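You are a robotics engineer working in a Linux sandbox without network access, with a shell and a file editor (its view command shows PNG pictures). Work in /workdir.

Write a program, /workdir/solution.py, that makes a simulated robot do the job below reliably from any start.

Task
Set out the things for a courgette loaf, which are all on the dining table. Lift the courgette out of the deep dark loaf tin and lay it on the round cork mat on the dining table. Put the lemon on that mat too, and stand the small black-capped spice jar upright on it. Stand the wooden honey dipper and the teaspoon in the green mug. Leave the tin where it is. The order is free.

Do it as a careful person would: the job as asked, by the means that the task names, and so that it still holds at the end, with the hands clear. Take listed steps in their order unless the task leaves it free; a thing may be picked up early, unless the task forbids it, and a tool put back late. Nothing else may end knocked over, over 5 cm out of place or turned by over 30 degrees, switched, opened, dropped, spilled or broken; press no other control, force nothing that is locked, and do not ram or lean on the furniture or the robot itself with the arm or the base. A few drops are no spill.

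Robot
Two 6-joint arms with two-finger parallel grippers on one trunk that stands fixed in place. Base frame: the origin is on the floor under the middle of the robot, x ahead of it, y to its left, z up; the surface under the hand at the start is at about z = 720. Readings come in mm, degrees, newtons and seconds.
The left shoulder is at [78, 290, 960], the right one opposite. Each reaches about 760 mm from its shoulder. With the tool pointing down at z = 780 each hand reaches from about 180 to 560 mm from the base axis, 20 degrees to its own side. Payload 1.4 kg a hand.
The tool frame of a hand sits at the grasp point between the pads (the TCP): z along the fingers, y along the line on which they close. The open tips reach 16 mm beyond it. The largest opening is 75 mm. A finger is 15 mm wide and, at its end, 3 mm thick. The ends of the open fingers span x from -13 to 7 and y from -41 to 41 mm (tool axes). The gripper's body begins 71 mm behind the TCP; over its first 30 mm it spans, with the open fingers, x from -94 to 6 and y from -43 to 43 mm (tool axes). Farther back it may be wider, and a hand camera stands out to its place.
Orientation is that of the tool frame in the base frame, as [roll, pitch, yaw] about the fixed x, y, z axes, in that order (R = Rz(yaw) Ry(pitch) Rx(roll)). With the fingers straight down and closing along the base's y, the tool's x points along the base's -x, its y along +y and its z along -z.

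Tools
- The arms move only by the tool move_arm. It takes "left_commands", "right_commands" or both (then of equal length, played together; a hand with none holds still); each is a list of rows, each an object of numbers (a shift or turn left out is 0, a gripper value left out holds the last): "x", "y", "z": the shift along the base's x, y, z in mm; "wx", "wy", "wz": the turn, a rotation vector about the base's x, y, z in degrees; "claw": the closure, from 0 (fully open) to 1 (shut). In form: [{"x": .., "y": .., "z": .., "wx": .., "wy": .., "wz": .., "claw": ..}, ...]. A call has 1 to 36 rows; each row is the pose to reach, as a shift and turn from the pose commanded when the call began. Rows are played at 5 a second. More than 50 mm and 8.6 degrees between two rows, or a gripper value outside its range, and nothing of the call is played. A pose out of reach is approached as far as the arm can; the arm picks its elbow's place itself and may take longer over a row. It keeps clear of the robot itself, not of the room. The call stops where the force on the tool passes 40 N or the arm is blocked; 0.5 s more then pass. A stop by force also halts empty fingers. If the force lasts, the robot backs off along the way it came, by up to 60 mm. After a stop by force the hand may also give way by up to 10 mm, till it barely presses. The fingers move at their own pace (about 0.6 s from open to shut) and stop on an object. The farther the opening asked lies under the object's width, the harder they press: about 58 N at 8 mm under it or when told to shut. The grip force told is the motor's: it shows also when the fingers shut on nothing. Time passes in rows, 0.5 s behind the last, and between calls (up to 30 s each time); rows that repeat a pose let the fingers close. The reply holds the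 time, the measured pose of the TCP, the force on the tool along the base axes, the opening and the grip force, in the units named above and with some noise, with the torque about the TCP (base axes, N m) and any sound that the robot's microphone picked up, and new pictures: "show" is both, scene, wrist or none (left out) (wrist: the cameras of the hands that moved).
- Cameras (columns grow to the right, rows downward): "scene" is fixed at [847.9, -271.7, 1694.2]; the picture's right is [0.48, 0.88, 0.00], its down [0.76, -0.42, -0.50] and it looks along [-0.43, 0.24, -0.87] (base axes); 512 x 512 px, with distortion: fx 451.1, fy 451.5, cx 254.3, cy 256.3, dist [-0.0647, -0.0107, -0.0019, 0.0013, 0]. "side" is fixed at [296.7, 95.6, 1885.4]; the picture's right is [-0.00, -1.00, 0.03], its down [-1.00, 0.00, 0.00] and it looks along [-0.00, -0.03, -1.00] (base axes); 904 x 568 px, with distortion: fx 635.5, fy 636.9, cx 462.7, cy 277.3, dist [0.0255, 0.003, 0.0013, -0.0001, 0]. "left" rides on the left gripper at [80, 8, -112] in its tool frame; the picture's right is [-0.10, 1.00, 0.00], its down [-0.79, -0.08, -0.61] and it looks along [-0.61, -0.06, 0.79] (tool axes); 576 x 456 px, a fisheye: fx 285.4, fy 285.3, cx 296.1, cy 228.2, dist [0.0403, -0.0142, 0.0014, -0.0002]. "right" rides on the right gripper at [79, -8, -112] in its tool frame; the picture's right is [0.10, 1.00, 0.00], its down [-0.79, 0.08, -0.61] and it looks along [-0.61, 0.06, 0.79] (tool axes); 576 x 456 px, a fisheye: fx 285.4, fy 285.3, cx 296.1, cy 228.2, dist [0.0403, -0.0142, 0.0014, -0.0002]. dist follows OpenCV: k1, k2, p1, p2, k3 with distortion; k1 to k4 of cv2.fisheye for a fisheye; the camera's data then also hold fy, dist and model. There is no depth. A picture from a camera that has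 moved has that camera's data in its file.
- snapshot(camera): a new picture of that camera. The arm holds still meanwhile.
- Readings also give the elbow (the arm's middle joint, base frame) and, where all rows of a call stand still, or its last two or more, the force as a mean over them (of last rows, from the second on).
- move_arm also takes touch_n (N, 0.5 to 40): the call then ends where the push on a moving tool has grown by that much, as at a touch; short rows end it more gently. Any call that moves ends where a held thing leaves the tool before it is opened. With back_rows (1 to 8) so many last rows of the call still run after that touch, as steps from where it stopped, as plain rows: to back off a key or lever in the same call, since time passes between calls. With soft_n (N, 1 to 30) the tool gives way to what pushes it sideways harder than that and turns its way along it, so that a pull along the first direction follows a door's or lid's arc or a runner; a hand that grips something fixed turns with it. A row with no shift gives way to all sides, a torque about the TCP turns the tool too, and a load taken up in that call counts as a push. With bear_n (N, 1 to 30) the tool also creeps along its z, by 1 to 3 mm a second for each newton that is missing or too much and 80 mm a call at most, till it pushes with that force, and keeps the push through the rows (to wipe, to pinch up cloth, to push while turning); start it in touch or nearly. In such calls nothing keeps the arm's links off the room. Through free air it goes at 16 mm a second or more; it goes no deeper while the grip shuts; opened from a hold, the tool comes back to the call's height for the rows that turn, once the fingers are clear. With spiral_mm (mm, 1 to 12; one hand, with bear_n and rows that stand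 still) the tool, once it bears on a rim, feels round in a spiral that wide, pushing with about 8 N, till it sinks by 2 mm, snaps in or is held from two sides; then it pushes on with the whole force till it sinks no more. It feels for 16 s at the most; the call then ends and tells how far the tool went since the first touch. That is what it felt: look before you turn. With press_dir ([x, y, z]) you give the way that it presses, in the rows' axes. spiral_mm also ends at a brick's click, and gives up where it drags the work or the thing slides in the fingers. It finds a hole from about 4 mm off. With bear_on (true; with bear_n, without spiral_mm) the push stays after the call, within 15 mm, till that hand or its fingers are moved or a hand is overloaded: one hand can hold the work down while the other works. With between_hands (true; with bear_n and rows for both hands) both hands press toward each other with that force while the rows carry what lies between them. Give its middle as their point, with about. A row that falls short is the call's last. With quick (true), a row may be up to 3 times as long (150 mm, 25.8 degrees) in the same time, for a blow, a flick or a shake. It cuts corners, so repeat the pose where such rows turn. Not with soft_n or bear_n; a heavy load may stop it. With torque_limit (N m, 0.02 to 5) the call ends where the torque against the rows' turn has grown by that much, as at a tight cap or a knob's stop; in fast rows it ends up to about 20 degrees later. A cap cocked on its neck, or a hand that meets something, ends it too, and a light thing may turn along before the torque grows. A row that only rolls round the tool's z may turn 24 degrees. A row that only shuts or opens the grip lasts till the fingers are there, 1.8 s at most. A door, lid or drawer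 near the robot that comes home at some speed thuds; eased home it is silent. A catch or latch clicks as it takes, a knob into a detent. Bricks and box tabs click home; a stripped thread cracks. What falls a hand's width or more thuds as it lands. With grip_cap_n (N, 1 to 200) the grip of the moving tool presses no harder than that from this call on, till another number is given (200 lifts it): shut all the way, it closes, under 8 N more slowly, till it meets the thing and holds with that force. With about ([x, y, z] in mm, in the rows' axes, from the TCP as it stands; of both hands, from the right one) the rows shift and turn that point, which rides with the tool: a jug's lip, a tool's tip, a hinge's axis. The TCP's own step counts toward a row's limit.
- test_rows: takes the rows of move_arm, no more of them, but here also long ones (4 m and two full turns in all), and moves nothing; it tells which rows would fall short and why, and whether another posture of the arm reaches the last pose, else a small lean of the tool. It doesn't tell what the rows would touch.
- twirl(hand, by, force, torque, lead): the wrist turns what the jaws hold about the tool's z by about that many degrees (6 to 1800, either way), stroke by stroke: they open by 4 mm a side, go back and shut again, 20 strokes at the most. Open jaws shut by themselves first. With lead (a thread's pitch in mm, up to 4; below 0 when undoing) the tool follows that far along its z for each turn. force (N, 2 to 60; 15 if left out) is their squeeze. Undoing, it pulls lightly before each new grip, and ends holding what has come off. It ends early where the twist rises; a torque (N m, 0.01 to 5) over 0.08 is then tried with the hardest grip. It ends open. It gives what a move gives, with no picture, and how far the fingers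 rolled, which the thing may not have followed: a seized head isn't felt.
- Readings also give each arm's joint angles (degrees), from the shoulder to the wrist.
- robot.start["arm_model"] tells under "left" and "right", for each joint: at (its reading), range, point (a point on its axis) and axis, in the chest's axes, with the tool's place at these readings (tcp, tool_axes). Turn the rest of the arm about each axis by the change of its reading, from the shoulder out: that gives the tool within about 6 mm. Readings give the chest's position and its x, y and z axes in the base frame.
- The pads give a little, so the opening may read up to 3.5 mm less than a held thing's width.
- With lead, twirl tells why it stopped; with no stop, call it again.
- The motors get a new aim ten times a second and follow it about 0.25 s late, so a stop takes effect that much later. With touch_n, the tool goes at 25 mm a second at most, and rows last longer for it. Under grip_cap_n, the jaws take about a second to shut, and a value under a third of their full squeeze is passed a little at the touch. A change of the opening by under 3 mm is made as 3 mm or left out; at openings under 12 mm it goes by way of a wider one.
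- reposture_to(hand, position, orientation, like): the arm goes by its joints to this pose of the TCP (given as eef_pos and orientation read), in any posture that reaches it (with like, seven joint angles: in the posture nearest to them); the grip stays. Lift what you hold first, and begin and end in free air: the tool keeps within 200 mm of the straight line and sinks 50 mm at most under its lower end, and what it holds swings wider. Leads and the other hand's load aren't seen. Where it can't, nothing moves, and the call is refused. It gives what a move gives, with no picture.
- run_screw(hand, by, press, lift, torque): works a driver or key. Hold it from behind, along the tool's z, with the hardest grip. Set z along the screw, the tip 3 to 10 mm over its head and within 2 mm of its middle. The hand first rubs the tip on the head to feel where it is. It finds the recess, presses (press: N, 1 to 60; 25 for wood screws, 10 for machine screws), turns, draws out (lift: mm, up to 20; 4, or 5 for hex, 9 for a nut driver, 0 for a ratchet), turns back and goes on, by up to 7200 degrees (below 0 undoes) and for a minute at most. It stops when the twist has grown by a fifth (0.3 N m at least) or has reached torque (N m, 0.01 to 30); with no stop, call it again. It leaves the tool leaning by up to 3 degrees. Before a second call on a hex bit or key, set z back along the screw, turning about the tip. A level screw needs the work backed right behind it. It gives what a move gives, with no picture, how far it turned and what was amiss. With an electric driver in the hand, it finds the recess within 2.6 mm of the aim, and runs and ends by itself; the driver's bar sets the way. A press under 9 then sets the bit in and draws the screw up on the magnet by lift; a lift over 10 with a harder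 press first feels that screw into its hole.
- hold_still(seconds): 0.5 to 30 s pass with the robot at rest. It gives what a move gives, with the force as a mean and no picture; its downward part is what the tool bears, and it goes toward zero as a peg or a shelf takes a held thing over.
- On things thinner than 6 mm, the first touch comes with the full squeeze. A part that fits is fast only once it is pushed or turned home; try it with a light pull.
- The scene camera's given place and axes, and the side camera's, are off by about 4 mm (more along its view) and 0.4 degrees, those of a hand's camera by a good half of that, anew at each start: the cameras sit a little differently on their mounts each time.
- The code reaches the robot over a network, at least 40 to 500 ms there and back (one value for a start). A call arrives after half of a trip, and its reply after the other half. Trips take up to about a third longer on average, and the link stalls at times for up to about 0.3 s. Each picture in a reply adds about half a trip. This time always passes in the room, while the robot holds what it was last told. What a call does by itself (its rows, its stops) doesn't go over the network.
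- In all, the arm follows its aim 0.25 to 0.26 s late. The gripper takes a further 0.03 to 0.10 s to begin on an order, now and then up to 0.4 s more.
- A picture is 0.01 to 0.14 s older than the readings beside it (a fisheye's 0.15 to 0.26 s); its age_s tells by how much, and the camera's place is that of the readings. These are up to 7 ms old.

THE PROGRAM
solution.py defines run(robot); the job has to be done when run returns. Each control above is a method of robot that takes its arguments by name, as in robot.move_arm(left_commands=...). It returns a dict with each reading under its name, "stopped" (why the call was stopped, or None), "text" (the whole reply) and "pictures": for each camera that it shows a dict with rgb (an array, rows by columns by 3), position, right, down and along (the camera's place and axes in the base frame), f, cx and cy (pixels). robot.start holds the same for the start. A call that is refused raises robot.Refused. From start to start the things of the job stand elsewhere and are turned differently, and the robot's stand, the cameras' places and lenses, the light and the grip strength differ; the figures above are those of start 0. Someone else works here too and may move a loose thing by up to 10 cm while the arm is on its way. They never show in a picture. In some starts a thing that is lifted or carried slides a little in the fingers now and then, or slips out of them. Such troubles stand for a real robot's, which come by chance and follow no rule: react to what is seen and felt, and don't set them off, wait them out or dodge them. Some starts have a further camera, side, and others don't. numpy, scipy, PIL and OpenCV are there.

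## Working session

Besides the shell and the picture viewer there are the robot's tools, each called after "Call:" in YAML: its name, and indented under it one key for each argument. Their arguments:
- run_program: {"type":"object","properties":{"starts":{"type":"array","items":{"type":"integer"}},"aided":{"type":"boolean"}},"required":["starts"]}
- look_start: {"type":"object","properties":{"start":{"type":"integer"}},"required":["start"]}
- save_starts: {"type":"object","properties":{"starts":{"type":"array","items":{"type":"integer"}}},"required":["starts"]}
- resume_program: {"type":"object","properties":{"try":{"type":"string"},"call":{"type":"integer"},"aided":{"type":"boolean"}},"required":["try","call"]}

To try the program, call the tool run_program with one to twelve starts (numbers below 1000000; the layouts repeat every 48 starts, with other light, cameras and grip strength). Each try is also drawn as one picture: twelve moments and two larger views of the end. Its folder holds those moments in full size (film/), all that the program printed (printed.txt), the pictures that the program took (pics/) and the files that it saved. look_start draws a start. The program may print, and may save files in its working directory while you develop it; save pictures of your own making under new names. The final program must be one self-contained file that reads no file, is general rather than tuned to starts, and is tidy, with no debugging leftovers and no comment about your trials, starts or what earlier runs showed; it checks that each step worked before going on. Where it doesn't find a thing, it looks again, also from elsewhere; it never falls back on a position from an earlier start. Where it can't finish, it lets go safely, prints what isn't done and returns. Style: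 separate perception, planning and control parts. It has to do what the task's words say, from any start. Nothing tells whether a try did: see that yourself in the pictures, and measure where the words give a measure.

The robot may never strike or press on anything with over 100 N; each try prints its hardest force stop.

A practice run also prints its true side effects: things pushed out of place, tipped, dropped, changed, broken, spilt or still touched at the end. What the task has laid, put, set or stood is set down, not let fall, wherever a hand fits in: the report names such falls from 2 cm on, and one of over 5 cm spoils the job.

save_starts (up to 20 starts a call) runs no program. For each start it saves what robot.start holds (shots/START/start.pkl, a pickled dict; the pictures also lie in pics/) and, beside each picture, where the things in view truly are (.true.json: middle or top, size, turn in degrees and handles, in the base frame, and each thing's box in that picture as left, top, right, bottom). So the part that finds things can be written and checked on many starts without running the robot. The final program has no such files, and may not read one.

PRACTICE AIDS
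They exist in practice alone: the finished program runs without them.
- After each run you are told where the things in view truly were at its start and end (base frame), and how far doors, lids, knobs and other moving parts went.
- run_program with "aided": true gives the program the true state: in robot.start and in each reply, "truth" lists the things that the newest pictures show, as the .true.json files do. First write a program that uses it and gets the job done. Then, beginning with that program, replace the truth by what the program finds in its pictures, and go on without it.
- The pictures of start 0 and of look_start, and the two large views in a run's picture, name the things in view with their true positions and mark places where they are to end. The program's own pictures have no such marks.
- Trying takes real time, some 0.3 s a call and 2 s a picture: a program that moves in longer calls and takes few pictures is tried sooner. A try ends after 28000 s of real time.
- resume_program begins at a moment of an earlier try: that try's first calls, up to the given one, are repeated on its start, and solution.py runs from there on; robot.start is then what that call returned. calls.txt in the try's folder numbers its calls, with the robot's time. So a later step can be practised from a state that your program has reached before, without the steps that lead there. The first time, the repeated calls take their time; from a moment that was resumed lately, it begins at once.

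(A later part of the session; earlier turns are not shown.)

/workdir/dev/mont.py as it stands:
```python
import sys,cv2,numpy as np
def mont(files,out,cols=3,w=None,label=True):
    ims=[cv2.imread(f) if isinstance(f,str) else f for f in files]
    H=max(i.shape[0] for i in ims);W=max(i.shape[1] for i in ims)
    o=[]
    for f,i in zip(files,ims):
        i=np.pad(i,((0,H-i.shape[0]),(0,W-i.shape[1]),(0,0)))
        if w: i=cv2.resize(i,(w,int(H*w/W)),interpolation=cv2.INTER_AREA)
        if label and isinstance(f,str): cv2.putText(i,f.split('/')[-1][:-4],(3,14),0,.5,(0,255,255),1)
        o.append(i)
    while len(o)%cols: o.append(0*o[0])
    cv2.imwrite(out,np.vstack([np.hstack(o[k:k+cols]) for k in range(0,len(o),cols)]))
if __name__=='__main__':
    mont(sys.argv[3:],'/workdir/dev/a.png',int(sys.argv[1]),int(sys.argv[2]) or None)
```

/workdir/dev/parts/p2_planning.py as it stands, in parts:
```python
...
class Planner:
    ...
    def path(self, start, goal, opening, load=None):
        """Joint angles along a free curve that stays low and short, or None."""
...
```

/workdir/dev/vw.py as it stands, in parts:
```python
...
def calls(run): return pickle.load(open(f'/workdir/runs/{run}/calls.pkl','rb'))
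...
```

```bash
cd /workdir/dev; cat parts/p3_control.py parts/p4_job.py parts/z_log.py
```

```text
# ----------------------------------------------------------------------------
# Control
# ----------------------------------------------------------------------------

MOST_ROWS = 36
# Paces: the most that the tool shifts, that it turns and that a joint turns in one row.
FREE_PACE, LOADED_PACE, NEAR_PACE = (42.0, 7.5, 12.0), (30.0, 6.5, 9.0), (11.0, 3.5, 2.0)
FRICTION = np.array([0.1, 0.05, 0.1, 0.15, 0.1, 0.1])
FRICTION_PER_NM = np.array([0.0, 0.055, 0.08, 0.1, 0.1, 0.0])


class Setback(Exception):
    """A step did not work as planned."""


class Arm:
    """Drives one arm and its gripper. Poses and joint angles are the true ones,
    as far as the calibration knows them."""

    def __init__(self, robot, side, calibration):
        self.robot = robot
        self.side = side
        self.calibration = calibration
        self.reply = robot.start
        self.lag = np.zeros(6)
        self.load = None

    @property
    def reading(self):
        axes = Rotation.from_euler("xyz", self.reply[f"{self.side}_orientation"], degrees=True).as_matrix()
        return Pose(np.array(self.reply[f"{self.side}_eef_pos"], float), axes)

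    @property
    def motors(self):
        angles, mirror = self.reply[f"{self.side}_joint angles"], -SIDE[self.side]
        coarse = np.array([mirror * angles[0], angles[1], angles[3], angles[4],
                           mirror * (angles[5] - 90), mirror * angles[6]])
        fine = NOMINAL[self.side].joints(self.reading)
        return fine if (np.abs(fine - coarse) < 1).all() else coarse

    @property
    def joint_error(self):
        return self.calibration.joint_error(self.side, self.motors)

    @property
    def joints(self):
        return self.motors + self.joint_error

    @property
    def linkage(self):
        return self.calibration.linkage(self.side)

    @property
    def tool(self):
        return self.linkage.tool(self.joints)

    @property
    def opening(self):
        return self.reply[f"{self.side}_gripper_width"]

    def _call(self, rows, **options):
        try:
            self.reply = self.robot.move_arm(**{f"{self.side}_commands": rows}, **options)
        except self.robot.Refused as refusal:
            raise Setback(f"a move was refused: {refusal}") from refusal
        if self.reply["stopped"]:
            raise Setback(f"a move was stopped: {self.reply['stopped']}")

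    def _friction(self, motors):
        """The angles by which the joints trail their commands."""
        return FRICTION + FRICTION_PER_NM * np.abs(NOMINAL[self.side].torques(motors, 0.0))

    def _play(self, commands, opening=None, pressing=False):
        """Plays joint commands. In free air the lag behind them can only be friction's."""
        claw = {} if opening is None else {"claw": float(np.clip(1 - opening / FULL_OPENING, 0, 1))}
        while len(commands):
            origin, poses = NOMINAL[self.side].tool(self.motors + self.lag), NOMINAL[self.side].tool(commands)
            steps = np.hstack([poses.p - origin.p, rotation_vector(poses.R @ origin.R.T)])[:MOST_ROWS]
            count = np.append(length(steps[:, 3:]) < 160, False).argmin()
            self.lag = np.zeros(6)
            self._call([dict(zip(("x", "y", "z", "wx", "wy", "wz"), step.tolist()), **claw) for step in steps[:count]])
            most = np.inf if pressing else self._friction(self.motors) + 0.3
            self.lag, commands = np.clip(commands[count - 1] - self.motors, -most, most), commands[count:]
            if length(self.reading.p - poses.p[count - 1]) > 60:
                raise Setback("the arm fell short of its aim")

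    def follow(self, path, pace=None, opening=None, pressing=False):
        """Follows joint angles, with a soft start and stop. Each joint's command leads by its friction."""
        pace = pace or (FREE_PACE if self.load is None else LOADED_PACE)
        path = np.array([q - self.calibration.joint_error(self.side, q - self.joint_error) for q in path])
        path[0], lags = self.motors, [self.lag]
        for before, after in zip(path, path[1:]):
            band = self._friction(after)
            lags.append(np.clip(lags[-1] + 3 * (after - before), np.minimum(-band, lags[-1]), np.maximum(band, lags[-1])))
        path = path + lags
        poses = NOMINAL[self.side].tool(path)
        steps = [length(np.diff(poses.p, axis=0)), length(rotation_vector(poses.R[1:] @ transposed(poses.R[:-1]))),
                 np.abs(np.diff(path, axis=0)).max(1)]
        progress = np.append(0, np.cumsum((np.transpose(steps) / pace).max(1) + 1e-6))
        rows = np.arange(int(np.ceil(progress[-1])) + 2)
        speeds = np.minimum(np.minimum(rows, rows[::-1]) + 0.5, 2)
        moments = progress[-1] * np.cumsum(speeds) / speeds.sum()
        self._play(np.column_stack([np.interp(moments, progress, q) for q in path.T]), opening, pressing)

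    def straight(self, goal, opening=None, pressing=False):
        path = self.linkage.joints(self.tool.towards(goal, np.linspace(0, 1, 9)))
        path = path[np.isfinite(path).all(1)]
        if len(path) < 7:
            raise Setback("a pose is out of reach")
        self.follow(path, NEAR_PACE, opening, pressing)

    def settle(self, goal, within):
        """Goes straight to a pose and corrects what friction leaves. Returns what is still missing."""
        for attempt in range(6):
            self.straight(goal)
            if length(goal.p - self.tool.p) < within + 0.6 * attempt:
                break
        return goal.p - self.tool.p

    def land(self, goal):
        """Sinks through a pose till what the hand holds bears it up. Tells whether it did."""
        for depth in (9.0, 18.0):
            self.straight(goal.shifted(-depth * Z), pressing=True)
            if self.tool.p[2] > goal.p[2] - depth + 4:
                self.relax()
                return True
        return False

    def relax(self):
        """Takes back what the command lies beyond the arm."""
        self._play(self.motors[None])

    def pinch(self, force):
        """Shuts the fingers while their tips bear on the table."""
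        self._call([{"z": 0.0}] * 6 + [{"claw": 1.0}] * 6, bear_n=3, press_dir=[0, 0, -1], grip_cap_n=force)

    def grip(self, force):
        self._call([{"claw": 1.0}] * 4, grip_cap_n=force)

    def open(self, opening):
        self._call([{"claw": 1 - opening / FULL_OPENING}] * 2)


# ----------------------------------------------------------------------------
# The job
# ----------------------------------------------------------------------------

USUAL_SIDE = {"courgette": "right", "lemon": "right", "jar": "right", "spoon": "left", "dipper": "left"}
OTHER_SIDE = {"left": "right", "right": "left"}
GRIP_FORCE = {"courgette": 35, "lemon": 30, "jar": 35, "spoon": 60, "dipper": 60}
HELD_WIDTH = {"courgette": (28, 52), "lemon": (42, 70), "jar": (30, 52), "spoon": (0.4, 16), "dipper": (3, 16)}
MASS = {"courgette": 0.25, "lemon": 0.11, "jar": 0.1, "spoon": 0.02, "dipper": 0.02}
SURVEY = {"left": [(540, 260), (400, 60), (270, 200)], "right": [(500, -160), (470, 60), (270, -20)]}
PARKED = np.array([60.0, -5, 95, 80, 0, 0])


class Job:
    def __init__(self, robot):
        self.robot = robot
        self.calibration = Calibration()
        self.arms = {side: Arm(robot, side, self.calibration) for side in SIDE}
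        self.scene = Scene(self.calibration)

    def view(self, name):
        camera = Camera(self.robot.snapshot(camera=name)["pictures"][name])
        others = [(arm.linkage, arm.joints, arm.opening) for arm in self.arms.values() if arm.side != name]
        if name == "scene":
            hidden = arms_mask(self.calibration.scene_camera(camera), others)
            if self.calibration.map is None:
                self.calibration.take_map(camera, hidden)
            return View(self.calibration.scene_camera(camera), hidden)
        arm = self.arms[name]
        hidden = (hand_mask(self.calibration.mounted(name, camera, arm.motors), arm.opening)
                  | arms_mask(self.calibration.hand_camera(name, camera, arm.motors), others))
        self.calibration.register(name, camera, arm.motors, hidden)
        return View(self.calibration.hand_camera(name, camera, arm.motors), hidden)

    def look(self, *names):
        views = [self.view(name) for name in names]
        self.scene.update(views)
        return views

    def planner(self, arm):
        other = self.arms[OTHER_SIDE[arm.side]]
        elbow, wrist, tool = other.linkage.frames(other.joints)
        parts = [Capsule(other.linkage.base.p, elbow, 60), Capsule(elbow, wrist.p, 60),
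                 Capsule(wrist.p, tool.p, 60), Capsule(*tool.place(np.array([[-75.0, 0, -90], [80, 0, -120]])), 45)]
        return Planner(arm.linkage, arm.joint_error, self.scene, parts)

    def travel(self, arm, goal, opening=None):
        path = self.planner(arm).path(arm.joints, goal, max(arm.opening, opening or 0), arm.load)
        if path is None:
            raise Setback("there is no free way")
        arm.follow(path, opening=opening)

    def park(self, arm):
        goal = PARKED * [SIDE[arm.side], 1, 1, 1, 1, 1]
        if length(goal - arm.motors) > 5:
            self.travel(arm, goal + arm.joint_error, FULL_OPENING)

    def visit(self, arm, target, distance, **wishes):
        q = self.planner(arm).viewpoint(arm.joints, target, distance, **wishes)
        if q is None:
            raise Setback("there is no viewpoint")
        self.park(self.arms[OTHER_SIDE[arm.side]])
        self.travel(arm, q, FULL_OPENING)
        return self.look(arm.side)

    def survey(self):
        for arm in self.arms.values():
            self.park(arm)
        self.look("scene")
        for arm in self.arms.values():
            self.park(self.arms[OTHER_SIDE[arm.side]])
            for xy in SURVEY[arm.side]:
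                self.visit(arm, np.array([*xy, TABLE_Z]), 340)

    def choose(self, name):
        """An arm and a grasp that get the thing to its goal, else one that gets it to a better place."""
        thing = self.scene.things[name]
        for spots in (Planner.goal_spots, Planner.spots_on_table):
            for side in (USUAL_SIDE[name], OTHER_SIDE[USUAL_SIDE[name]]):
                self.park(self.arms[OTHER_SIDE[side]])
                planner = self.planner(self.arms[side])
                grasp, _, _ = planner.pick_and_place(thing, planner.grasps(thing), spots(planner, thing))
                if grasp is not None:
                    return self.arms[side], grasp
        raise Setback("it can't be reached")

    def aim_anew(self, arm, name, grasp):
        """Looks at the thing from where the hand is and adapts the grasp to what is seen."""
        before = self.scene.things[name]
        self.look(arm.side)
        seen = self.scene.things.get(name)
        if seen is None or length(seen.ends() - before.ends()).max() > 18:
            raise Setback("it isn't where it was")
        grasp = self.planner(arm).regrasp(grasp, before, seen)
        if grasp is None:
            raise Setback("there is no room for the hand")
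        return grasp

    def take(self, arm, name, grasp):
        self.travel(arm, arm.linkage.joints(grasp.backed(HOVER)), grasp.opening)
        grasp = self.aim_anew(arm, name, grasp)
        arm.settle(grasp.backed(30), 2.5)
        grasp = self.aim_anew(arm, name, grasp)
        above = 5 * Z * (name in UTENSILS)
        arm.settle(grasp.tool.shifted(above), 2.5)
        grasp = self.aim_anew(arm, name, grasp)
        if length(grasp.tool.p + above - arm.tool.p) > 4:
            arm.settle(grasp.tool.shifted(above), 2.5)
        (arm.pinch if name in UTENSILS else arm.grip)(GRIP_FORCE[name])
        planned = Thing.at(name, grasp.hold.inverse())
        drift = (grasp.tool.p - arm.tool.p) @ arm.tool.R * [1, 0, 1]
        if not self.holds(arm, name):
            raise Setback("the fingers didn't get it")
        arm.load = replace(planned, centre=planned.centre + drift)
        self.scene.held = name
        del self.scene.things[name]
        self.calibration.load[arm.side] = MASS[name]
        arm.settle(arm.tool.shifted(grasp.lift), 6)
        self.check_load(arm)

    @staticmethod
    def holds(arm, name):
        return HELD_WIDTH[name][0] < arm.opening < HELD_WIDTH[name][1]

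    def check_load(self, arm):
        """Makes sure that the thing is still in the hand, and finds how it sits there."""
        views = self.look(arm.side, "scene")
        load = self.holds(arm, arm.load.name) and self.scene.fit_load(arm.load, arm.tool, views)
        if not load:
            self.unload(arm)
            raise Setback("it slipped from the fingers")
        arm.load = load

    def unload(self, arm):
        arm.load = self.scene.held = None
        self.calibration.load[arm.side] = 0.0

    def put(self, arm):
        name = arm.load.name
        planner = self.planner(arm)
        spot = planner.place(arm.load, arm.joints, planner.goal_spots(arm.load))
        in_mug = spot is not None and name in UTENSILS
        if spot is None:
            spot = planner.place(arm.load, arm.joints, planner.spots_on_table(arm.load))
        if spot is None:
            raise Setback("there is no place for it")
        self.travel(arm, arm.linkage.joints((spot.frame * arm.load.frame().inverse()).shifted(spot.entry)))
        self.check_load(arm)
        tool = spot.frame * arm.load.frame().inverse()
        if in_mug:
            arm.settle(tool.shifted(spot.entry), 2.5)
            arm.straight(tool.shifted(0.6 * spot.entry))
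            self.check_load(arm)
            arm.settle(tool, 2.5)
        else:
            arm.settle(tool.shifted(8 * Z), 3)
            arm.land(tool)
        self.scene.things[name] = arm.load.moved(arm.tool)
        self.unload(arm)
        tool = arm.tool
        arm.open(release_opening(name))
        arm.straight(tool.shifted(-HOVER * tool.R[:, 2]))
        self.look(arm.side, "scene")

    def recover(self, arm):
        if arm.load is not None and not self.holds(arm, arm.load.name):
            self.unload(arm)
        if arm.load is not None:
            try:
                self.check_load(arm)
                return self.put(arm)
            except Setback:
                self.unload(arm)
        if arm.opening < 20:
            arm.open(26)
        arm.straight(arm.tool.shifted(-30 * arm.tool.R[:, 2]))
        self.look(arm.side, "scene")

    def run(self):
        self.survey()
        for _ in range(2):
            for name in USUAL_SIDE:
                for _ in range(3):
                    arm = None
                    try:
                        if not self.scene.is_done(name):
                            arm, grasp = self.choose(name)
                            self.take(arm, name, grasp)
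                            self.put(arm)
                    except Setback:
                        if arm is None:
                            break
                        self.recover(arm)
        for arm in self.arms.values():
            self.park(arm)
        self.look("scene")
        print("not done:", [name for name in USUAL_SIDE if not self.scene.is_done(name)])


def run(robot):
    Job(robot).run()


import pickle, time, functools, traceback
np.set_printoptions(precision=1, suppress=True, linewidth=200)
_plain_run, _plain_view, _LOG = run, Job.view, []
_TRUTH, _CALLS, _START, _LINES, _JOB, _NEW = [None, 0], [], [None], [], [None], {}
_NAMES = {'courgette': 'courgette', 'round place mat': 'mat', 'lemon': 'lemon', 'jar of cinnamon': 'jar', 'honey dipper': 'dipper',
          'stoneware mug': 'mug', 'teaspoon': 'spoon', 'loaf tin': 'tin', 'orange': 'orange'}


def _log(*words, loud=False):
    line = f'c{_TRUTH[1]} v{len(_LOG) - 1} ' + ' '.join(str(round(w, 1) if isinstance(w, float) else w) for w in words)
    _LINES.append(line)
    if loud:
        print(line[:160])


def _logged_view(self, name):
    _JOB[0] = self
    view = _plain_view(self, name)
    camera = view.camera
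    _LOG.append(dict(name=name, rgb=camera.rgb, p=camera.pose.p, R=camera.pose.R, focal=camera.focal, middle=camera.middle, dist=camera.dist,
                     fisheye=camera.fisheye, hidden=np.packbits(view.hidden), truth=_TRUTH[0], look=self.scene.looks, call=_TRUTH[1],
                     mat=self.calibration.part('mat').copy(), table=self.calibration.part('table').copy(), registered=_NEW.pop('registered', None),
                     things={n: dict(vars(t)) for n, t in self.scene.things.items()},
                     arms={s: dict(q=a.joints, base=self.calibration.part((s, 'base')).copy(), opening=a.opening,
                                   load=a.load and dict(vars(a.load))) for s, a in self.arms.items()}))
    _NEW.update({_NAMES[t['name']]: (len(_LOG), t) for t in _TRUTH[0] or []})
    return view


Job.view = _logged_view


def _after(cls, name, report):
    plain = getattr(cls, name)

    @functools.wraps(plain)
    def hooked(self, *a, **k):
        result = plain(self, *a, **k)
        report(self, result, *a, **k)
        return result
    setattr(cls, name, hooked)


def _true(name):
    """The newest truth in the calibration's frame."""
    if name in _NEW and _NEW[name][0] >= len(_LOG) - 1:
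        t = _NEW[name][1]
        mat = [t for t in _START[0]['truth'] if 'mat' in t['name']][0]['centre'][:2]
        return t, np.array(t['centre']) + np.append(_JOB[0].calibration.part('mat') - mat, 0)
    return None, None


def _load_report(job, _, arm):
    t, centre = _true(arm.load.name)
    th = arm.load.moved(arm.tool)
    _log('  load', arm.load.name, arm.load.centre, arm.load.axis * 100, 'width', arm.opening, 'z', th.lowest(), th.highest(),
         *(('| off', (centre - th.centre) @ arm.tool.R, 'yaw', t['yaw'], float(azimuth(th.axis)), 'tilt', t['tilt'],
            float(np.degrees(np.arcsin(th.axis[2]))), t['foot_top_z']) if t else ()))


def _things_report(job, _, *names):
    words = []
    for name, th in job.scene.things.items():
        t, centre = _true(name)
        if t and name != 'mat':
            off = centre - th.centre - (19.5 * heading(t['yaw']) if name == 'mug' else 0)
            yaw = 0 if name in ('jar', 'orange') else float(t['yaw'] - azimuth(th.across if name == 'mug' else th.axis) + 180) % 360 - 180
            if name in ('tin', 'lemon'):
                yaw = (yaw + 90) % 180 - 90
            if length(off) > 4 or abs(yaw) > 5:
                words += [name, off, round(yaw)]
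    _log('  look', *names, 'missing', [n for n in list(USUAL_SIDE) + ['mug', 'tin', 'orange'] if n not in job.scene.things and n != job.scene.held], *words)


_after(Calibration, 'register', lambda c, ok, *a: _NEW.update(registered=ok) or ok or _log('  no registration'))
_after(Arm, 'settle', lambda arm, miss, *a: _log('  miss', miss))
_after(Arm, 'land', lambda arm, ok, goal: _log('  landed', ok, arm.tool.p - goal.p, arm.reply[arm.side + '_contact_force']))
for _n in ('grip', 'pinch'):
    _after(Arm, _n, lambda arm, *a: _log('  gripped', arm.opening, arm.reply[arm.side + '_finger_force']))
_after(Planner, 'pick_and_place', lambda p, r, thing, g, s: _log(thing.name, p.linkage.side, 'grasps', len(g), 'spots', len(s), 'cost', float(r[2]),
       *(() if r[0] is None else ('hold', r[0].hold.p, 'axis', r[0].hold.R[0] * 100, 'open', float(r[0].opening)))))
_after(Planner, 'place', lambda p, r, load, q, s: _log('  place', len(s), *(('none',) if r is None else (r.frame.p, r.frame.R[:, 0] * 100))))
_after(Job, 'check_load', _load_report)
_after(Job, 'look', _things_report)
Setback.__init__ = lambda self, why: (Exception.__init__(self, why), _log('SETBACK', why, loud=True))[0]


class _Spy:
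    def __init__(self, robot):
        self._robot = robot

    def __getattr__(self, key):
        value = getattr(self._robot, key)
        if key not in ('snapshot', 'move_arm', 'hold_still'):
            return value

        def call(**arguments):
            reply = value(**arguments)
            _TRUTH[1] += 1
            _CALLS.append((key, arguments, {k: ({c: {a: b for a, b in p.items() if a != 'rgb'} for c, p in v.items()} if k == 'pictures' and v else v) for k, v in reply.items()}))
            if key == 'snapshot':
                _TRUTH[0] = reply.get('truth')
            for line in reply.get('text', '').splitlines():
                if key != 'snapshot' and not line.startswith(('left', 'right', 'time_s', 'chest', 'truth')):
                    _log('  says', line[:300])
            return reply
        return call


def run(robot):
    began = time.process_time()
    _START[0] = robot.start
    try:
        _plain_run(_Spy(robot))
    except Exception:
        _log(traceback.format_exc())
        print(traceback.format_exc()[-400:])
    finally:
        print('calls', _TRUTH[1], 'views', len(_LOG), 'cpu', round(time.process_time() - began))
        open('log.txt', 'w').write('\n'.join(_LINES) + '\n')
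        pickle.dump((robot.start, _CALLS), open('calls.pkl', 'wb'))
        pickle.dump(_LOG, open('views.pkl', 'wb'))
```

```bash
cd /workdir/dev; cat data.py vw.py t30.py tp.py t42.py; ls /workdir /workdir/*runs* 2>/dev/null | head -60
```

```text
"""Labelled views for perception work."""
from vw import *
import glob,os
NAMES={'courgette':'courgette','round place mat':'mat','lemon':'lemon','jar of cinnamon':'jar','honey dipper':'dipper','stoneware mug':'mug','teaspoon':'spoon','loaf tin':'tin','orange':'orange'}
RUNS=sorted([os.path.basename(d) for d in glob.glob('/workdir/runs/01[01]_*')],key=lambda d:int(d.split('start')[1]))
def labelled(run,G):
    """views with v['true'] = {name: Thing} for things at rest on a level surface, v['other'] = names held or in mug"""
    V=views(run); st,C=calls(run); known={NAMES[t['name']]:t for t in st['truth']}; mat0=np.array(known['mat']['centre'][:2])
    heading,standing,lying=G['heading'],G['standing'],G['lying']
    for v in V:
        known.update({NAMES[t['name']]:t for t in v['truth']}); shift=np.append(v['mat']-mat0,0)
        held=[a['load']['name'] for a in v['arms'].values() if a['load']]; v['true']={}; v['other']={}; v['listed']=[NAMES[t['name']] for t in v['truth']]; v['held']=held
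        for n,t in known.items():
            c=np.array(t['centre'])+shift; z=720 if t['foot_top_z'][0]<722 else 724 if n=='courgette' and c[1]>-60 else 726
            if n in held or n in('spoon','dipper') and t['foot_top_z'][1]>770 or c[2]<700: v['other'][n]=(c,t)
            elif n=='mug': v['true'][n]=standing(n,c-19.5*heading(t['yaw']),t['yaw'])
            elif n in('mat','orange') or n=='jar' and t['tilt']<20: v['true'][n]=standing(n,c,0.0,z)
            else: v['true'][n]=lying(n,c,t['yaw'],z)
        v['true'].setdefault('tin',lying('tin',v['true']['mat'].centre[:2]+[-140,340],-90.))
        v['true'].setdefault('orange',standing('orange',v['true']['tin'].centre[:2]+[330,-60]))
        v['cam']=camera_of(v,G); v['hid']=hidden_of(v)
    return V
import pickle,numpy as np,cv2,sys,time
from mont import mont
np.set_printoptions(precision=1,suppress=True,linewidth=200)
def parts(*names): return ''.join(open('/workdir/dev/parts/'+[f for f in __import__('os').listdir('/workdir/dev/parts') if f.startswith(n)][0]).read() for n in names)
def views(run): return pickle.load(open(f'/workdir/runs/{run}/views.pkl','rb'))
def calls(run): return pickle.load(open(f'/workdir/runs/{run}/calls.pkl','rb'))
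def rd(r,h):
    from scipy.spatial.transform import Rotation
    return np.array(r[h+'_eef_pos']),Rotation.from_euler('xyz',r[h+'_orientation'],degrees=True).as_matrix()
def camera_of(v,G):
    c=G['Camera'].__new__(G['Camera']); c.rgb=v['rgb']; c.pose=G['Pose'](v['p'],v['R']); c.focal,c.middle,c.dist,c.fisheye=v['focal'],v['middle'],v['dist'],v['fisheye']; return c
def hidden_of(v): return np.unpackbits(v['hidden'])[:v['rgb'][...,0].size].reshape(v['rgb'].shape[:2])>0
def crop(v,px,r,size):
    im=np.pad(v['rgb'][:,:,::-1],((r,r),(r,r),(0,0))); x,y=np.clip(np.rint(px).astype(int),0,np.array(v['rgb'].shape[1::-1])-1)
    return cv2.resize(im[y:y+2*r,x:x+2*r],(size,size),interpolation=cv2.INTER_CUBIC)
from vw import *
exec(parts('p0'))
def show(run,side,lo,hi):
    st,C=calls(run)
    for i in range(lo,hi+1):
        k,a,r=C[i-1]
        if k!='move_arm': print(i,k); continue
        rows=a.get(side+'_commands')
        if rows is None: continue
        p,R=rd(r,side); q=NOMINAL[side].joints(Pose(p,R))
        last=rows[-1]
        print(i,len(rows),'last',np.array([last.get(k,0) for k in ('x','y','z','wx','wy','wz')]),'p',p,'q',q,'raw',np.array(r[side+'_joint angles']),'F',r[side+'_contact_force'],'t',r['time_s'],r['stopped'])
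if __name__=='__main__': show(sys.argv[1],sys.argv[2],int(sys.argv[3]),int(sys.argv[4]))
import sys,time
from common import *
src=open('parts/p0_geometry.py').read()+open('parts/p2_planning.py').read()
exec(src)
np.set_printoptions(precision=0,suppress=True,linewidth=200)
NAMES={'courgette':'courgette','lemon':'lemon','honey dipper':'dipper','teaspoon':'spoon'}
class Sc:
    looks=0
    def __init__(s,t):
        s.things={}
        for k,n in NAMES.items(): s.things[n]=lying(n,t[k]['centre'],t[k]['yaw'],724 if n=='courgette' else 720)
        c=np.array(t['loaf tin']['centre']); s.things['tin']=lying('tin',c,-90.)
        s.tc=c[:2]+[359,-110]
        s.things['orange']=standing('orange',c[:2]+[330,-60])
        s.things['mat']=standing('mat',t['round place mat']['centre']); s.things['jar']=standing('jar',t['jar of cinnamon']['centre'])
        m=t['stoneware mug']; s.things['mug']=standing('mug',np.array(m['centre'])-19.5*heading(m['yaw']),m['yaw'])
    def in_tin(s,t): return (np.abs((t.centre-s.things['tin'].centre)@s.things['tin'].frame().R)[:2]<[115,55]).all()
    def support(s,t): return 724 if s.in_tin(t) else 726 if length((t.centre-s.things['mat'].centre)[:2])<180 else 720
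    def edge_room(s,xy): return 567-length(xy-s.tc)
if __name__=='__main__':
  for s in eval(sys.argv[1]):
    sc=Sc(truth(s)); line='%2d'%s; t0=time.time()
    for n,side in (('courgette','right'),('lemon','right'),('jar','right'),('spoon','left'),('dipper','left')):
      for h in (side,'left' if side=='right' else 'right'):
        P=Planner(NOMINAL[h],np.zeros(6),sc); th=sc.things[n]; G=P.grasps(th)
        g,sp,c=P.pick_and_place(th,G,P.goal_spots(th))
        if g is None: line+=' | %s%s NONE g%d %.1f'%(n[:3],h[0],len(G),G.cost.min(initial=99)); continue
        a=g.hold.R[0]; skew=np.degrees(np.arcsin(g.tool.R[:,1]@th.axis))
        line+=' | %s %4.1f(%4.1f)'%(n[:3],c,g.cost)
        if abs(skew)>10: line+=' SK%.0f'%skew
        if n in UTENSILS: line+=' a%4.0f s%3.0f'%(np.degrees(np.arctan2(a[0],a[2])),g.hold.p[0])
        sc.things[n]=Thing.at(n,sp.frame)
        if n in UTENSILS:
            m=sc.things['mug'].centre; d=-unit(sp.frame.R[:,0]*[1,1,0]); ax=-unit(Z+.5*d); tip=m*[1,1,0]+728*Z-12*d
            sc.things[n]=Thing(n,tip-70*ax,ax,np.cross(Z,d))
        break
    print(line,'%.0fs'%(time.time()-t0),flush=True)
# replay logged views through Scene
from data import *
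exec(parts('p0','p1a','p1b','p1c_th'))
cv2.setNumThreads(1)
class Cal:
    v=None
    def part(s,k): return s.v[k]
    def edge_room(s,xy): return s.v['table'][2]-length(xy-s.v['table'][:2])
def err(th,t):
    o=th.centre-t.centre
    if th.name=='lemon': o=o-3.5*t.axis
    yaw=(azimuth(th.across)-azimuth(t.across)+180)%360-180
    if th.name in('lemon','tin'): yaw=(yaw+90)%180-90
    if th.name=='orange' or th.name=='jar' and t.upright: yaw=0 if th.upright else 99
    return np.array([o@t.axis,o@t.across,yaw]) if not t.upright else np.array([o[0],o[1],yaw])
def replay(run,upto=999):
    V=labelled(run,globals()); cal=Cal(); sc=Scene(cal); groups=[]; out=[]
    ns=next(i for i,v in enumerate(V) if i>0 and v['name']=='right' and v['arms']['right']['q'] is not None and v['p'][2]<960)
    groups=[list(range(ns))]
    for i in range(ns,len(V)):
        if groups[-1][0]>0 and V[i]['look']==V[groups[-1][0]]['look']: groups[-1].append(i)
        else: groups.append([i])
    last=None
    for g in groups:
        if g[0]>upto: break
        v=cal.v=V[g[-1]]; load=None
        for s,a in v['arms'].items():
            if a['load']: load=Thing(**a['load']).moved(Linkage(s,a['base']).tool(a['q']))
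        if load and sc.held!=load.name:
            sc.things.setdefault(load.name,load); sc.take(load.name)
        if not load and sc.held:
            if sc.held in v['things']: sc.release(Thing(**v['things'][sc.held]))
            else: sc.lose()
        views=[]
        for i in g: cal.v=V[i]; views.append(View(V[i]['name'],V[i]['cam'],V[i]['hid'],cal))
        t0=time.time(); sc.update(views,load); dt=time.time()-t0
        E={n:err(sc.things[n],t) for n,t in v['true'].items() if n in sc.things and n!='mat'}
        nxt=V[g[-1]+1]['held'] if g[-1]+1<len(V) else []
        out.append(dict(run=run,g=g,E=E,doubted=set(sc.doubted),dt=dt,things=dict(sc.things),grasp=nxt[0] if nxt and not load else None,held=sc.held,other=v['other']))
    return out
if __name__=='__main__':
    out=[]
    for run in RUNS[int(sys.argv[1])::2]: out+=replay(run,int(sys.argv[2]))
    for o in out: o['things']={n:vars(t) for n,t in o['things'].items()}
    pickle.dump(out,open(f'rep{sys.argv[1]}.pkl','wb'))
/workdir:
__pycache__
dev
pics
runs
shots
solution.py
start0

/workdir/runs:
004_start1
005_start1
006_start10
007_start1
007_start10
007_start3
008_start1
009_start1
010_start1
010_start11
010_start12
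010_start2
010_start4
010_start5
010_start8
010_start9
011_start13
011_start14
011_start15
011_start16
011_start17
011_start18
011_start19
011_start20
011_start21
011_start22
011_start3
011_start6
012_start1
012_start13
012_start14
012_start16
012_start19
012_start22
012_start3
012_start5
```

```bash
cd /workdir/dev; cat > /tmp/q.py <<'E'
import sys; sys.path.insert(0,'/workdir/dev')
from vw import *
st,C=calls('012_start1')
for i,(k,a,r) in enumerate(C):
    if k=='move_arm' and 'bear_n' in a:
        print(i,{x:(y if not isinstance(y,list) or len(y)<4 else (len(y),y[0],y[-1])) for x,y in a.items()}, r['left_eef_pos'], r['left_gripper_width'], r['time_s'], r['stopped'])
        print('   ', [l for l in r['text'].splitlines() if not l.startswith(('left', 'right', 'time_s', 'chest', 'truth'))])
E
python3 /tmp/q.py | head -40; cat /workdir/runs/011_start19/log.txt | cut -c1-220 | head -120
```

```text
12 {'left_commands': (6, {'z': 0.0}, {'z': 0.0}), 'bear_n': 3, 'press_dir': [0, 0, -1]} [314.7, 105.9, 738.4] 27.7 29.0 None
    []
13 {'left_commands': (6, {'claw': 1.0}, {'claw': 1.0}), 'grip_cap_n': 60, 'bear_n': 3, 'press_dir': [0, 0, -1]} [311.5, 106.0, 736.9] 6.4 31.7 None
    []
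24 {'left_commands': (6, {'z': 0.0}, {'z': 0.0}), 'bear_n': 3, 'press_dir': [0, 0, -1]} [311.7, 96.8, 738.0] 31.4 48.2 None
    []
25 {'left_commands': (8, {'claw': 1.0}, {'claw': 1.0}), 'grip_cap_n': 15, 'bear_n': 3, 'press_dir': [0, 0, -1]} [311.4, 94.4, 736.9] 5.9 52.5 None
    []
35 {'left_commands': (6, {'z': 0.0}, {'z': 0.0}), 'bear_n': 3, 'press_dir': [0, 0, -1]} [316.8, 97.6, 737.6] 29.1 68.3 None
    []
36 {'left_commands': (14, {'claw': 1.0}, {'claw': 1.0}), 'grip_cap_n': 7, 'bear_n': 3, 'press_dir': [0, 0, -1]} [315.0, 94.7, 736.2] 6.4 73.9 None
    []
46 {'left_commands': (6, {'z': 0.0}, {'z': 0.0}), 'bear_n': 3, 'press_dir': [0, 0, -1]} [321.4, 106.0, 737.6] 26.3 90.2 None
    []
47 {'left_commands': (7, {'claw': 0.7333333333333334}, {'claw': 0.9466666666666667}), 'grip_cap_n': 200, 'bear_n': 3, 'press_dir': [0, 0, -1]} [321.7, 103.9, 736.3] 6.2 93.5 None
    []
55 {'left_commands': (6, {'z': 0.0}, {'z': 0.0}), 'bear_n': 3, 'press_dir': [0, 0, -1]} [316.2, 108.1, 739.5] 28.6 107.5 None
    []
66 {'left_commands': (6, {'z': 0.0}, {'z': 0.0}), 'bear_n': 3, 'press_dir': [0, 0, -1]} [316.9, 98.4, 739.1] 30.8 126.8 None
    []
67 {'left_commands': (6, {'claw': 1.0}, {'claw': 1.0}), 'grip_cap_n': 60, 'bear_n': 3, 'press_dir': [0, 0, -1]} [313.0, 100.5, 738.1] 6.2 129.7 None
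    []
77 {'left_commands': (6, {'z': 0.0}, {'z': 0.0}), 'bear_n': 3, 'press_dir': [0, 0, -1]} [312.1, 115.0, 737.2] 26.3 145.5 None
    []
78 {'left_commands': (8, {'claw': 1.0}, {'claw': 1.0}), 'grip_cap_n': 15, 'bear_n': 3, 'press_dir': [0, 0, -1]} [307.3, 116.9, 736.2] 7.0 149.3 None
    []
89 {'left_commands': (6, {'z': 0.0}, {'z': 0.0}), 'bear_n': 3, 'press_dir': [0, 0, -1]} [309.4, 99.3, 737.5] 33.9 165.8 None
    []
90 {'left_commands': (14, {'claw': 1.0}, {'claw': 1.0}), 'grip_cap_n': 7, 'bear_n': 3, 'press_dir': [0, 0, -1]} [301.0, 101.6, 736.4] 6.2 171.2 None
    []
103 {'left_commands': (6, {'z': 0.0}, {'z': 0.0}), 'bear_n': 3, 'press_dir': [0, 0, -1]} [302.8, 107.5, 737.1] 33.0 190.3 None
    []
104 {'left_commands': (7, {'claw': 0.7333333333333334}, {'claw': 0.9466666666666667}), 'grip_cap_n': 200, 'bear_n': 3, 'press_dir': [0, 0, -1]} [308.9, 104.3, 736.4] 6.4 192.9 None
    []
115 {'left_commands': (6, {'z': 0.0}, {'z': 0.0}), 'bear_n': 3, 'press_dir': [0, 0, -1]} [307.4, 121.7, 736.9] 32.2 209.7 None
    []
127 {'left_commands': (6, {'z': 0.0}, {'z': 0.0}), 'bear_n': 3, 'press_dir': [0, 0, -1]} [301.5, 109.2, 736.5] 35.3 230.1 None
    []
128 {'left_commands': (6, {'claw': 1.0}, {'claw': 1.0}), 'grip_cap_n': 60, 'bear_n': 3, 'press_dir': [0, 0, -1]} [297.2, 110.3, 736.0] 5.6 232.4 None
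    []
c3 v0   look scene missing []
c5 v1   look left missing []
c7 v2   look left missing []
c9 v3   look left missing []
c12 v4   look right missing []
c14 v5   look right missing []
c16 v6   look right missing []
c16 v6 courgette right grasps 443 spots 776 cost 3.5 hold [-9.3  0.   2.6] axis [ 95.5  -0.  -29.8] open 60.9
c18 v7   look right missing []
c22 v7   miss [ 0.3 -1.2 -2.6]
c23 v8   look right missing []
c24 v8   miss [-2.1 -0.4 -0.9]
c25 v8   no registration
c25 v9   look right missing []
c26 v9   gripped 40.6 29.2
c28 v9   miss [-0.3  0.4 -0.6]
c30 v11   look right scene missing []
c30 v11   load courgette [11.  -0.  -2.7] [ 95.5  -0.  -29.8] width 40.6 z 804.5 850.5 | off [-0.   1.4 -0. ] yaw -90.0 -89.8 tilt 1 -0.4 [803.0, 851.0]
c30 v11   place 776 [ 510.3 -295.5  749. ] [-96.6 -25.9   0. ]
c33 v13   look right scene missing []
c33 v13   load courgette [13.4 -0.  -1.8] [ 95.5  -0.  -29.8] width 40.6 z 749.8 796.0 | off [0.  1.2 0. ] yaw -165.0 -164.4 tilt 1 1.0 [749.0, 800.0]
c35 v13   miss [-0.9  0.1  1.4]
c37 v13   landed True [-1.4  0.3 -0.9] [-1.3, 0.8, -0.2]
c41 v15   look right scene missing []
c41 v15 lemon right grasps 500 spots 984 cost 0.8 hold [-6.5 -0.  -0.8] axis [-98.7  -0.  -16.3] open 75.0
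c43 v16   look right missing []
c44 v16   miss [-0.4  0.8 -1.6]
c45 v17   look right missing []
c46 v17   miss [ 1.5 -1.2 -0.4]
c47 v18   look right missing []
c48 v18   gripped 53.2 26.4
c49 v18   miss [-0.4  0.5 -1.4]
c51 v20   look right scene missing []
c51 v20   load lemon [-8.5 -0.  -2.4] [-98.7  -0.  -16.3] width 53.2 z 751.0 809.0 | off [-0.  -0.2  0. ] yaw -57.0 -56.0 tilt 0 -0.5 [752.0, 809.0]
c51 v20   place 984 [ 438.1 -175.7  755. ] [  -0. -100.    0.]
c54 v22   look right scene missing []
c54 v22   load lemon [-9.  -0.  -2.8] [-98.7  -0.  -16.3] width 53.2 z 757.1 815.0 | off [ 0.   1.5 -0. ] yaw -91.0 -89.7 tilt 1 0.5 [757.0, 815.0]
c55 v22   miss [-0.6 -0.  -1.3]
c57 v22   landed True [-0.  -0.6  0.2] [-2.3, -0.8, -1.0]
c61 v24   look right scene missing []
c61 v24 jar right grasps 88 spots 840 cost 0.6 hold [-8.9 -3.1 -1.5] axis [-65.4  -0.  -75.7] open 74.8
c63 v25   look right missing []
c67 v25   miss [0.2 0.8 0. ]
c68 v26   look right missing []
c72 v26   miss [-0.9  0.3 -1.6]
c73 v27   look right missing []
c74 v27   gripped 43.1 34.4
c75 v27   miss [2.5 0.9 2.9]
c77 v29   look right scene missing []
c77 v29   load jar [-6.6 -0.  -3.6] [-65.4  -0.  -75.7] width 42.9 z 746.1 831.9 | off [0.  0.5 0. ] yaw -71.0 21.3 tilt 0 88.8 [746.0, 832.0]
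c77 v29   place 840 [ 558.1 -151.8  768.5] [  0.   0. 100.]
c80 v31   look right scene missing []
c80 v31   load jar [-1.4 -0.  -0.3] [-65.4  -0.  -75.7] width 42.9 z 755.3 840.7 | off [-0.   0.7 -0. ] yaw -117.0 -60.7 tilt 0 89.5 [755.0, 840.0]
c83 v31   miss [ 1.  -0.8  2.2]
c85 v31   landed True [ 5.7 -1.4 -0.1] [-1.0, -0.4, -1.4]
c89 v33   look right scene missing []
c90 v33 spoon left grasps 359 spots 6912 cost 0.9 hold [-28.5   0.   10.4] axis [93.9 -0.  34.3] open 39.1
c92 v34   look left missing []
c93 v34   miss [-0.5 -1.5 -0.6]
c94 v35   look left missing []
c98 v35   miss [ 0.7  1.  -2.2]
c99 v36   look left missing []
c100 v36   gripped 6.8 51.1
c101 v36   says stopped in row 6 (left hand): the held thing left the tool; the commanded pose is now the measured one
c101 v36 SETBACK a move was stopped: stopped in row 6 (left hand): the held thing left the tool; the commanded pose is now the measured one
c105 v38   look left scene missing []
c105 v38 spoon left grasps 410 spots 6912 cost 0.8 hold [-23.    0.1  12.8] axis [99.   0.  13.8] open 36.7
c107 v39   look left missing []
c108 v39   miss [-0.5 -1.5 -1.2]
c109 v40   look left missing []
c111 v40   miss [ 0.  -1.7  1.4]
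c112 v41   look left missing []
c113 v41   gripped 1.8 50.7
c115 v41   miss [-2.8  0.1 -1.7]
c117 v43   look left scene missing []
c117 v43   load spoon [25.3 -0.   9.6] [99.   0.  13.8] width 1.7 z 754.0 775.0 | off [0. 1. 0.] yaw 74.0 83.7 tilt 87 -0.6 [741.0, 781.0]
c117 v43   place 6912 [591.  240.4 795.9] [-15.    8.7 -98.5]
c120 v45   look left scene missing []
c120 v45   load spoon [25.2 -0.   8.9] [99.   0.  13.8] width 1.7 z 813.2 951.2 | off [ 0.  2. -0.] yaw 124.0 153.5 tilt 98 -78.4 [811.0, 953.0]
c122 v45   miss [0.  0.2 0.5]
c125 v47   look left scene missing []
c125 v47   load spoon [24.9 -0.   8.4] [99.   0.  13.8] width 1.7 z 773.1 911.2 | off [-0.   1.8  0. ] yaw 123.0 152.8 tilt 98 -78.7 [771.0, 913.0]
c128 v47   miss [0.6 0.8 2.1]
c132 v49   look left scene missing [] spoon [0. 0. 0.] -20
c132 v49 dipper left grasps 500 spots 6912 cost 3.4 hold [-32.6  -0.1  10.1] axis [99.4 -0.  11.2] open 38.6
c134 v50   look left missing [] spoon [0. 0. 0.] -20
c138 v50   miss [-2.6 -3.6 -1.7]
c139 v51   look left missing [] spoon [0. 0. 0.] -20
c140 v51   miss [-0.2  0.8  1.8]
c141 v52   look left missing [] spoon [0. 0. 0.] -20
c142 v52   gripped 7.4 51.0
c143 v52   miss [-1.6  1.   5.7]
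c145 v54   look left scene missing [] spoon [0. 0. 0.] -20
c145 v54   load dipper [30.2 -0.  11.1] [99.4 -0.  11.2] width 7.3 z 746.2 770.4 | off [0.  1.1 0. ] yaw -79.0 -78.7 tilt 1 4.0 [743.0, 767.0]
c145 v54   place 6912 [592.6 258.3 801.9] [-32.4 -18.7 -92.7]
c148 v56   look left scene missing [] spoon [0. 0. 0.] -20
c148 v56   load dipper [32.2 -0.  10.6] [99.4 -0.  11.2] width 7.3 z 817.9 950.1 | off [ 0.   1.2 -0. ] yaw -154.0 -152.7 tilt 72 -68.7 [813.0, 954.0]
c152 v56   miss [-1.5 -0.6 -2.8]
c155 v58   look left scene missing [] spoon [0. 0. 0.] -20
c155 v58   load dipper [32.6 -0.  11. ] [99.4 -0.  11.2] width 7.3 z 780.1 911.9 | off [0.  0.6 0. ] yaw -153.0 -152.3 tilt 72 -68.1 [776.0, 916.0]
c159 v58   miss [ 1.6 -1.5  1. ]
c163 v60   look left scene missing [] spoon [0. 0. 0.] -34 dipper [0. 0. 0.] -53
c165 v61   look scene missing [] spoon [0. 0. 0.] -34 dipper [0. 0. 0.] -53
```

```bash
cd /workdir/dev; grep -h "SETBACK" /workdir/runs/01[01]_*/log.txt | cut -c1-200 | sed 's/^c[0-9]* v[0-9]* //' | sort | uniq -c; cat > /tmp/q.py <<'E'
import sys,glob,os; sys.path.insert(0,'/workdir/dev')
from vw import *
for d in sorted(glob.glob('/workdir/runs/01[012]_*')):
    run=os.path.basename(d)
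    st,C=calls(run)
    for i,(k,a,r) in enumerate(C):
        if k=='move_arm' and r['stopped']:
            s='left' if 'left_commands' in a else 'right'
            prev=[c for c in C[:i] if c[0]=='move_arm'][-1][2]
            nxt=[c for c in C[i+1:] if c[0]=='move_arm'][:1]
            print(run,i,s,r['stopped'][:90],'| w',prev[s+'_gripper_width'],r[s+'_gripper_width'],nxt and nxt[0][2][s+'_gripper_width'],'z',prev[s+'_eef_pos'][2],r[s+'_eef_pos'][2],'rows',len(a[s+'_commands']), r[s+'_finger_force'])
E
python3 /tmp/q.py; ls /workdir/runs/011_start19
```

```text
      1 SETBACK a move was stopped: stopped in row 6 (left hand): the held thing left the tool; the commanded pose is now the measured one
      4 SETBACK it can't be reached
      1 SETBACK it isn't where it was
      1 SETBACK the arm fell short of its aim
      2 SETBACK the fingers didn't get it
011_start19 100 left stopped in row 6 (left hand): the held thing left the tool; the commanded pose is now the  | w 6.8 0.0 26.0 z 739.8 763.6 rows 6 39.2
012_start1 48 left stopped in row 4 (left hand): the held thing left the tool; the commanded pose is now the  | w 6.2 2.5 25.5 z 736.3 745.7 rows 7 4.1
012_start13 54 left stopped in row 1 (left hand): the held thing left the tool; the commanded pose is now the  | w 0.0 0.0 26.0 z 757.4 757.4 rows 5 27.7
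012_start14 123 left stopped in row 6 (left hand): the held thing left the tool; the commanded pose is now the  | w 5.6 0.0 26.0 z 737.3 761.9 rows 6 40.3
012_start16 14 left stopped in row 5 (left hand): the held thing left the tool; the commanded pose is now the  | w 6.4 3.2 26.0 z 736.1 747.2 rows 6 1.2
012_start16 23 left stopped in row 6 (left hand): the held thing left the tool; the commanded pose is now the  | w 6.8 0.0 26.0 z 736.6 762.4 rows 6 38.4
012_start19 208 left stopped in row 6 (left hand): the held thing left the tool; the commanded pose is now the  | w 6.4 0.0 26.0 z 744.6 763.7 rows 6 39.0
calls.pkl
calls.txt
film
film.png
log.txt
pics
printed.txt
solution.py
views.pkl
```

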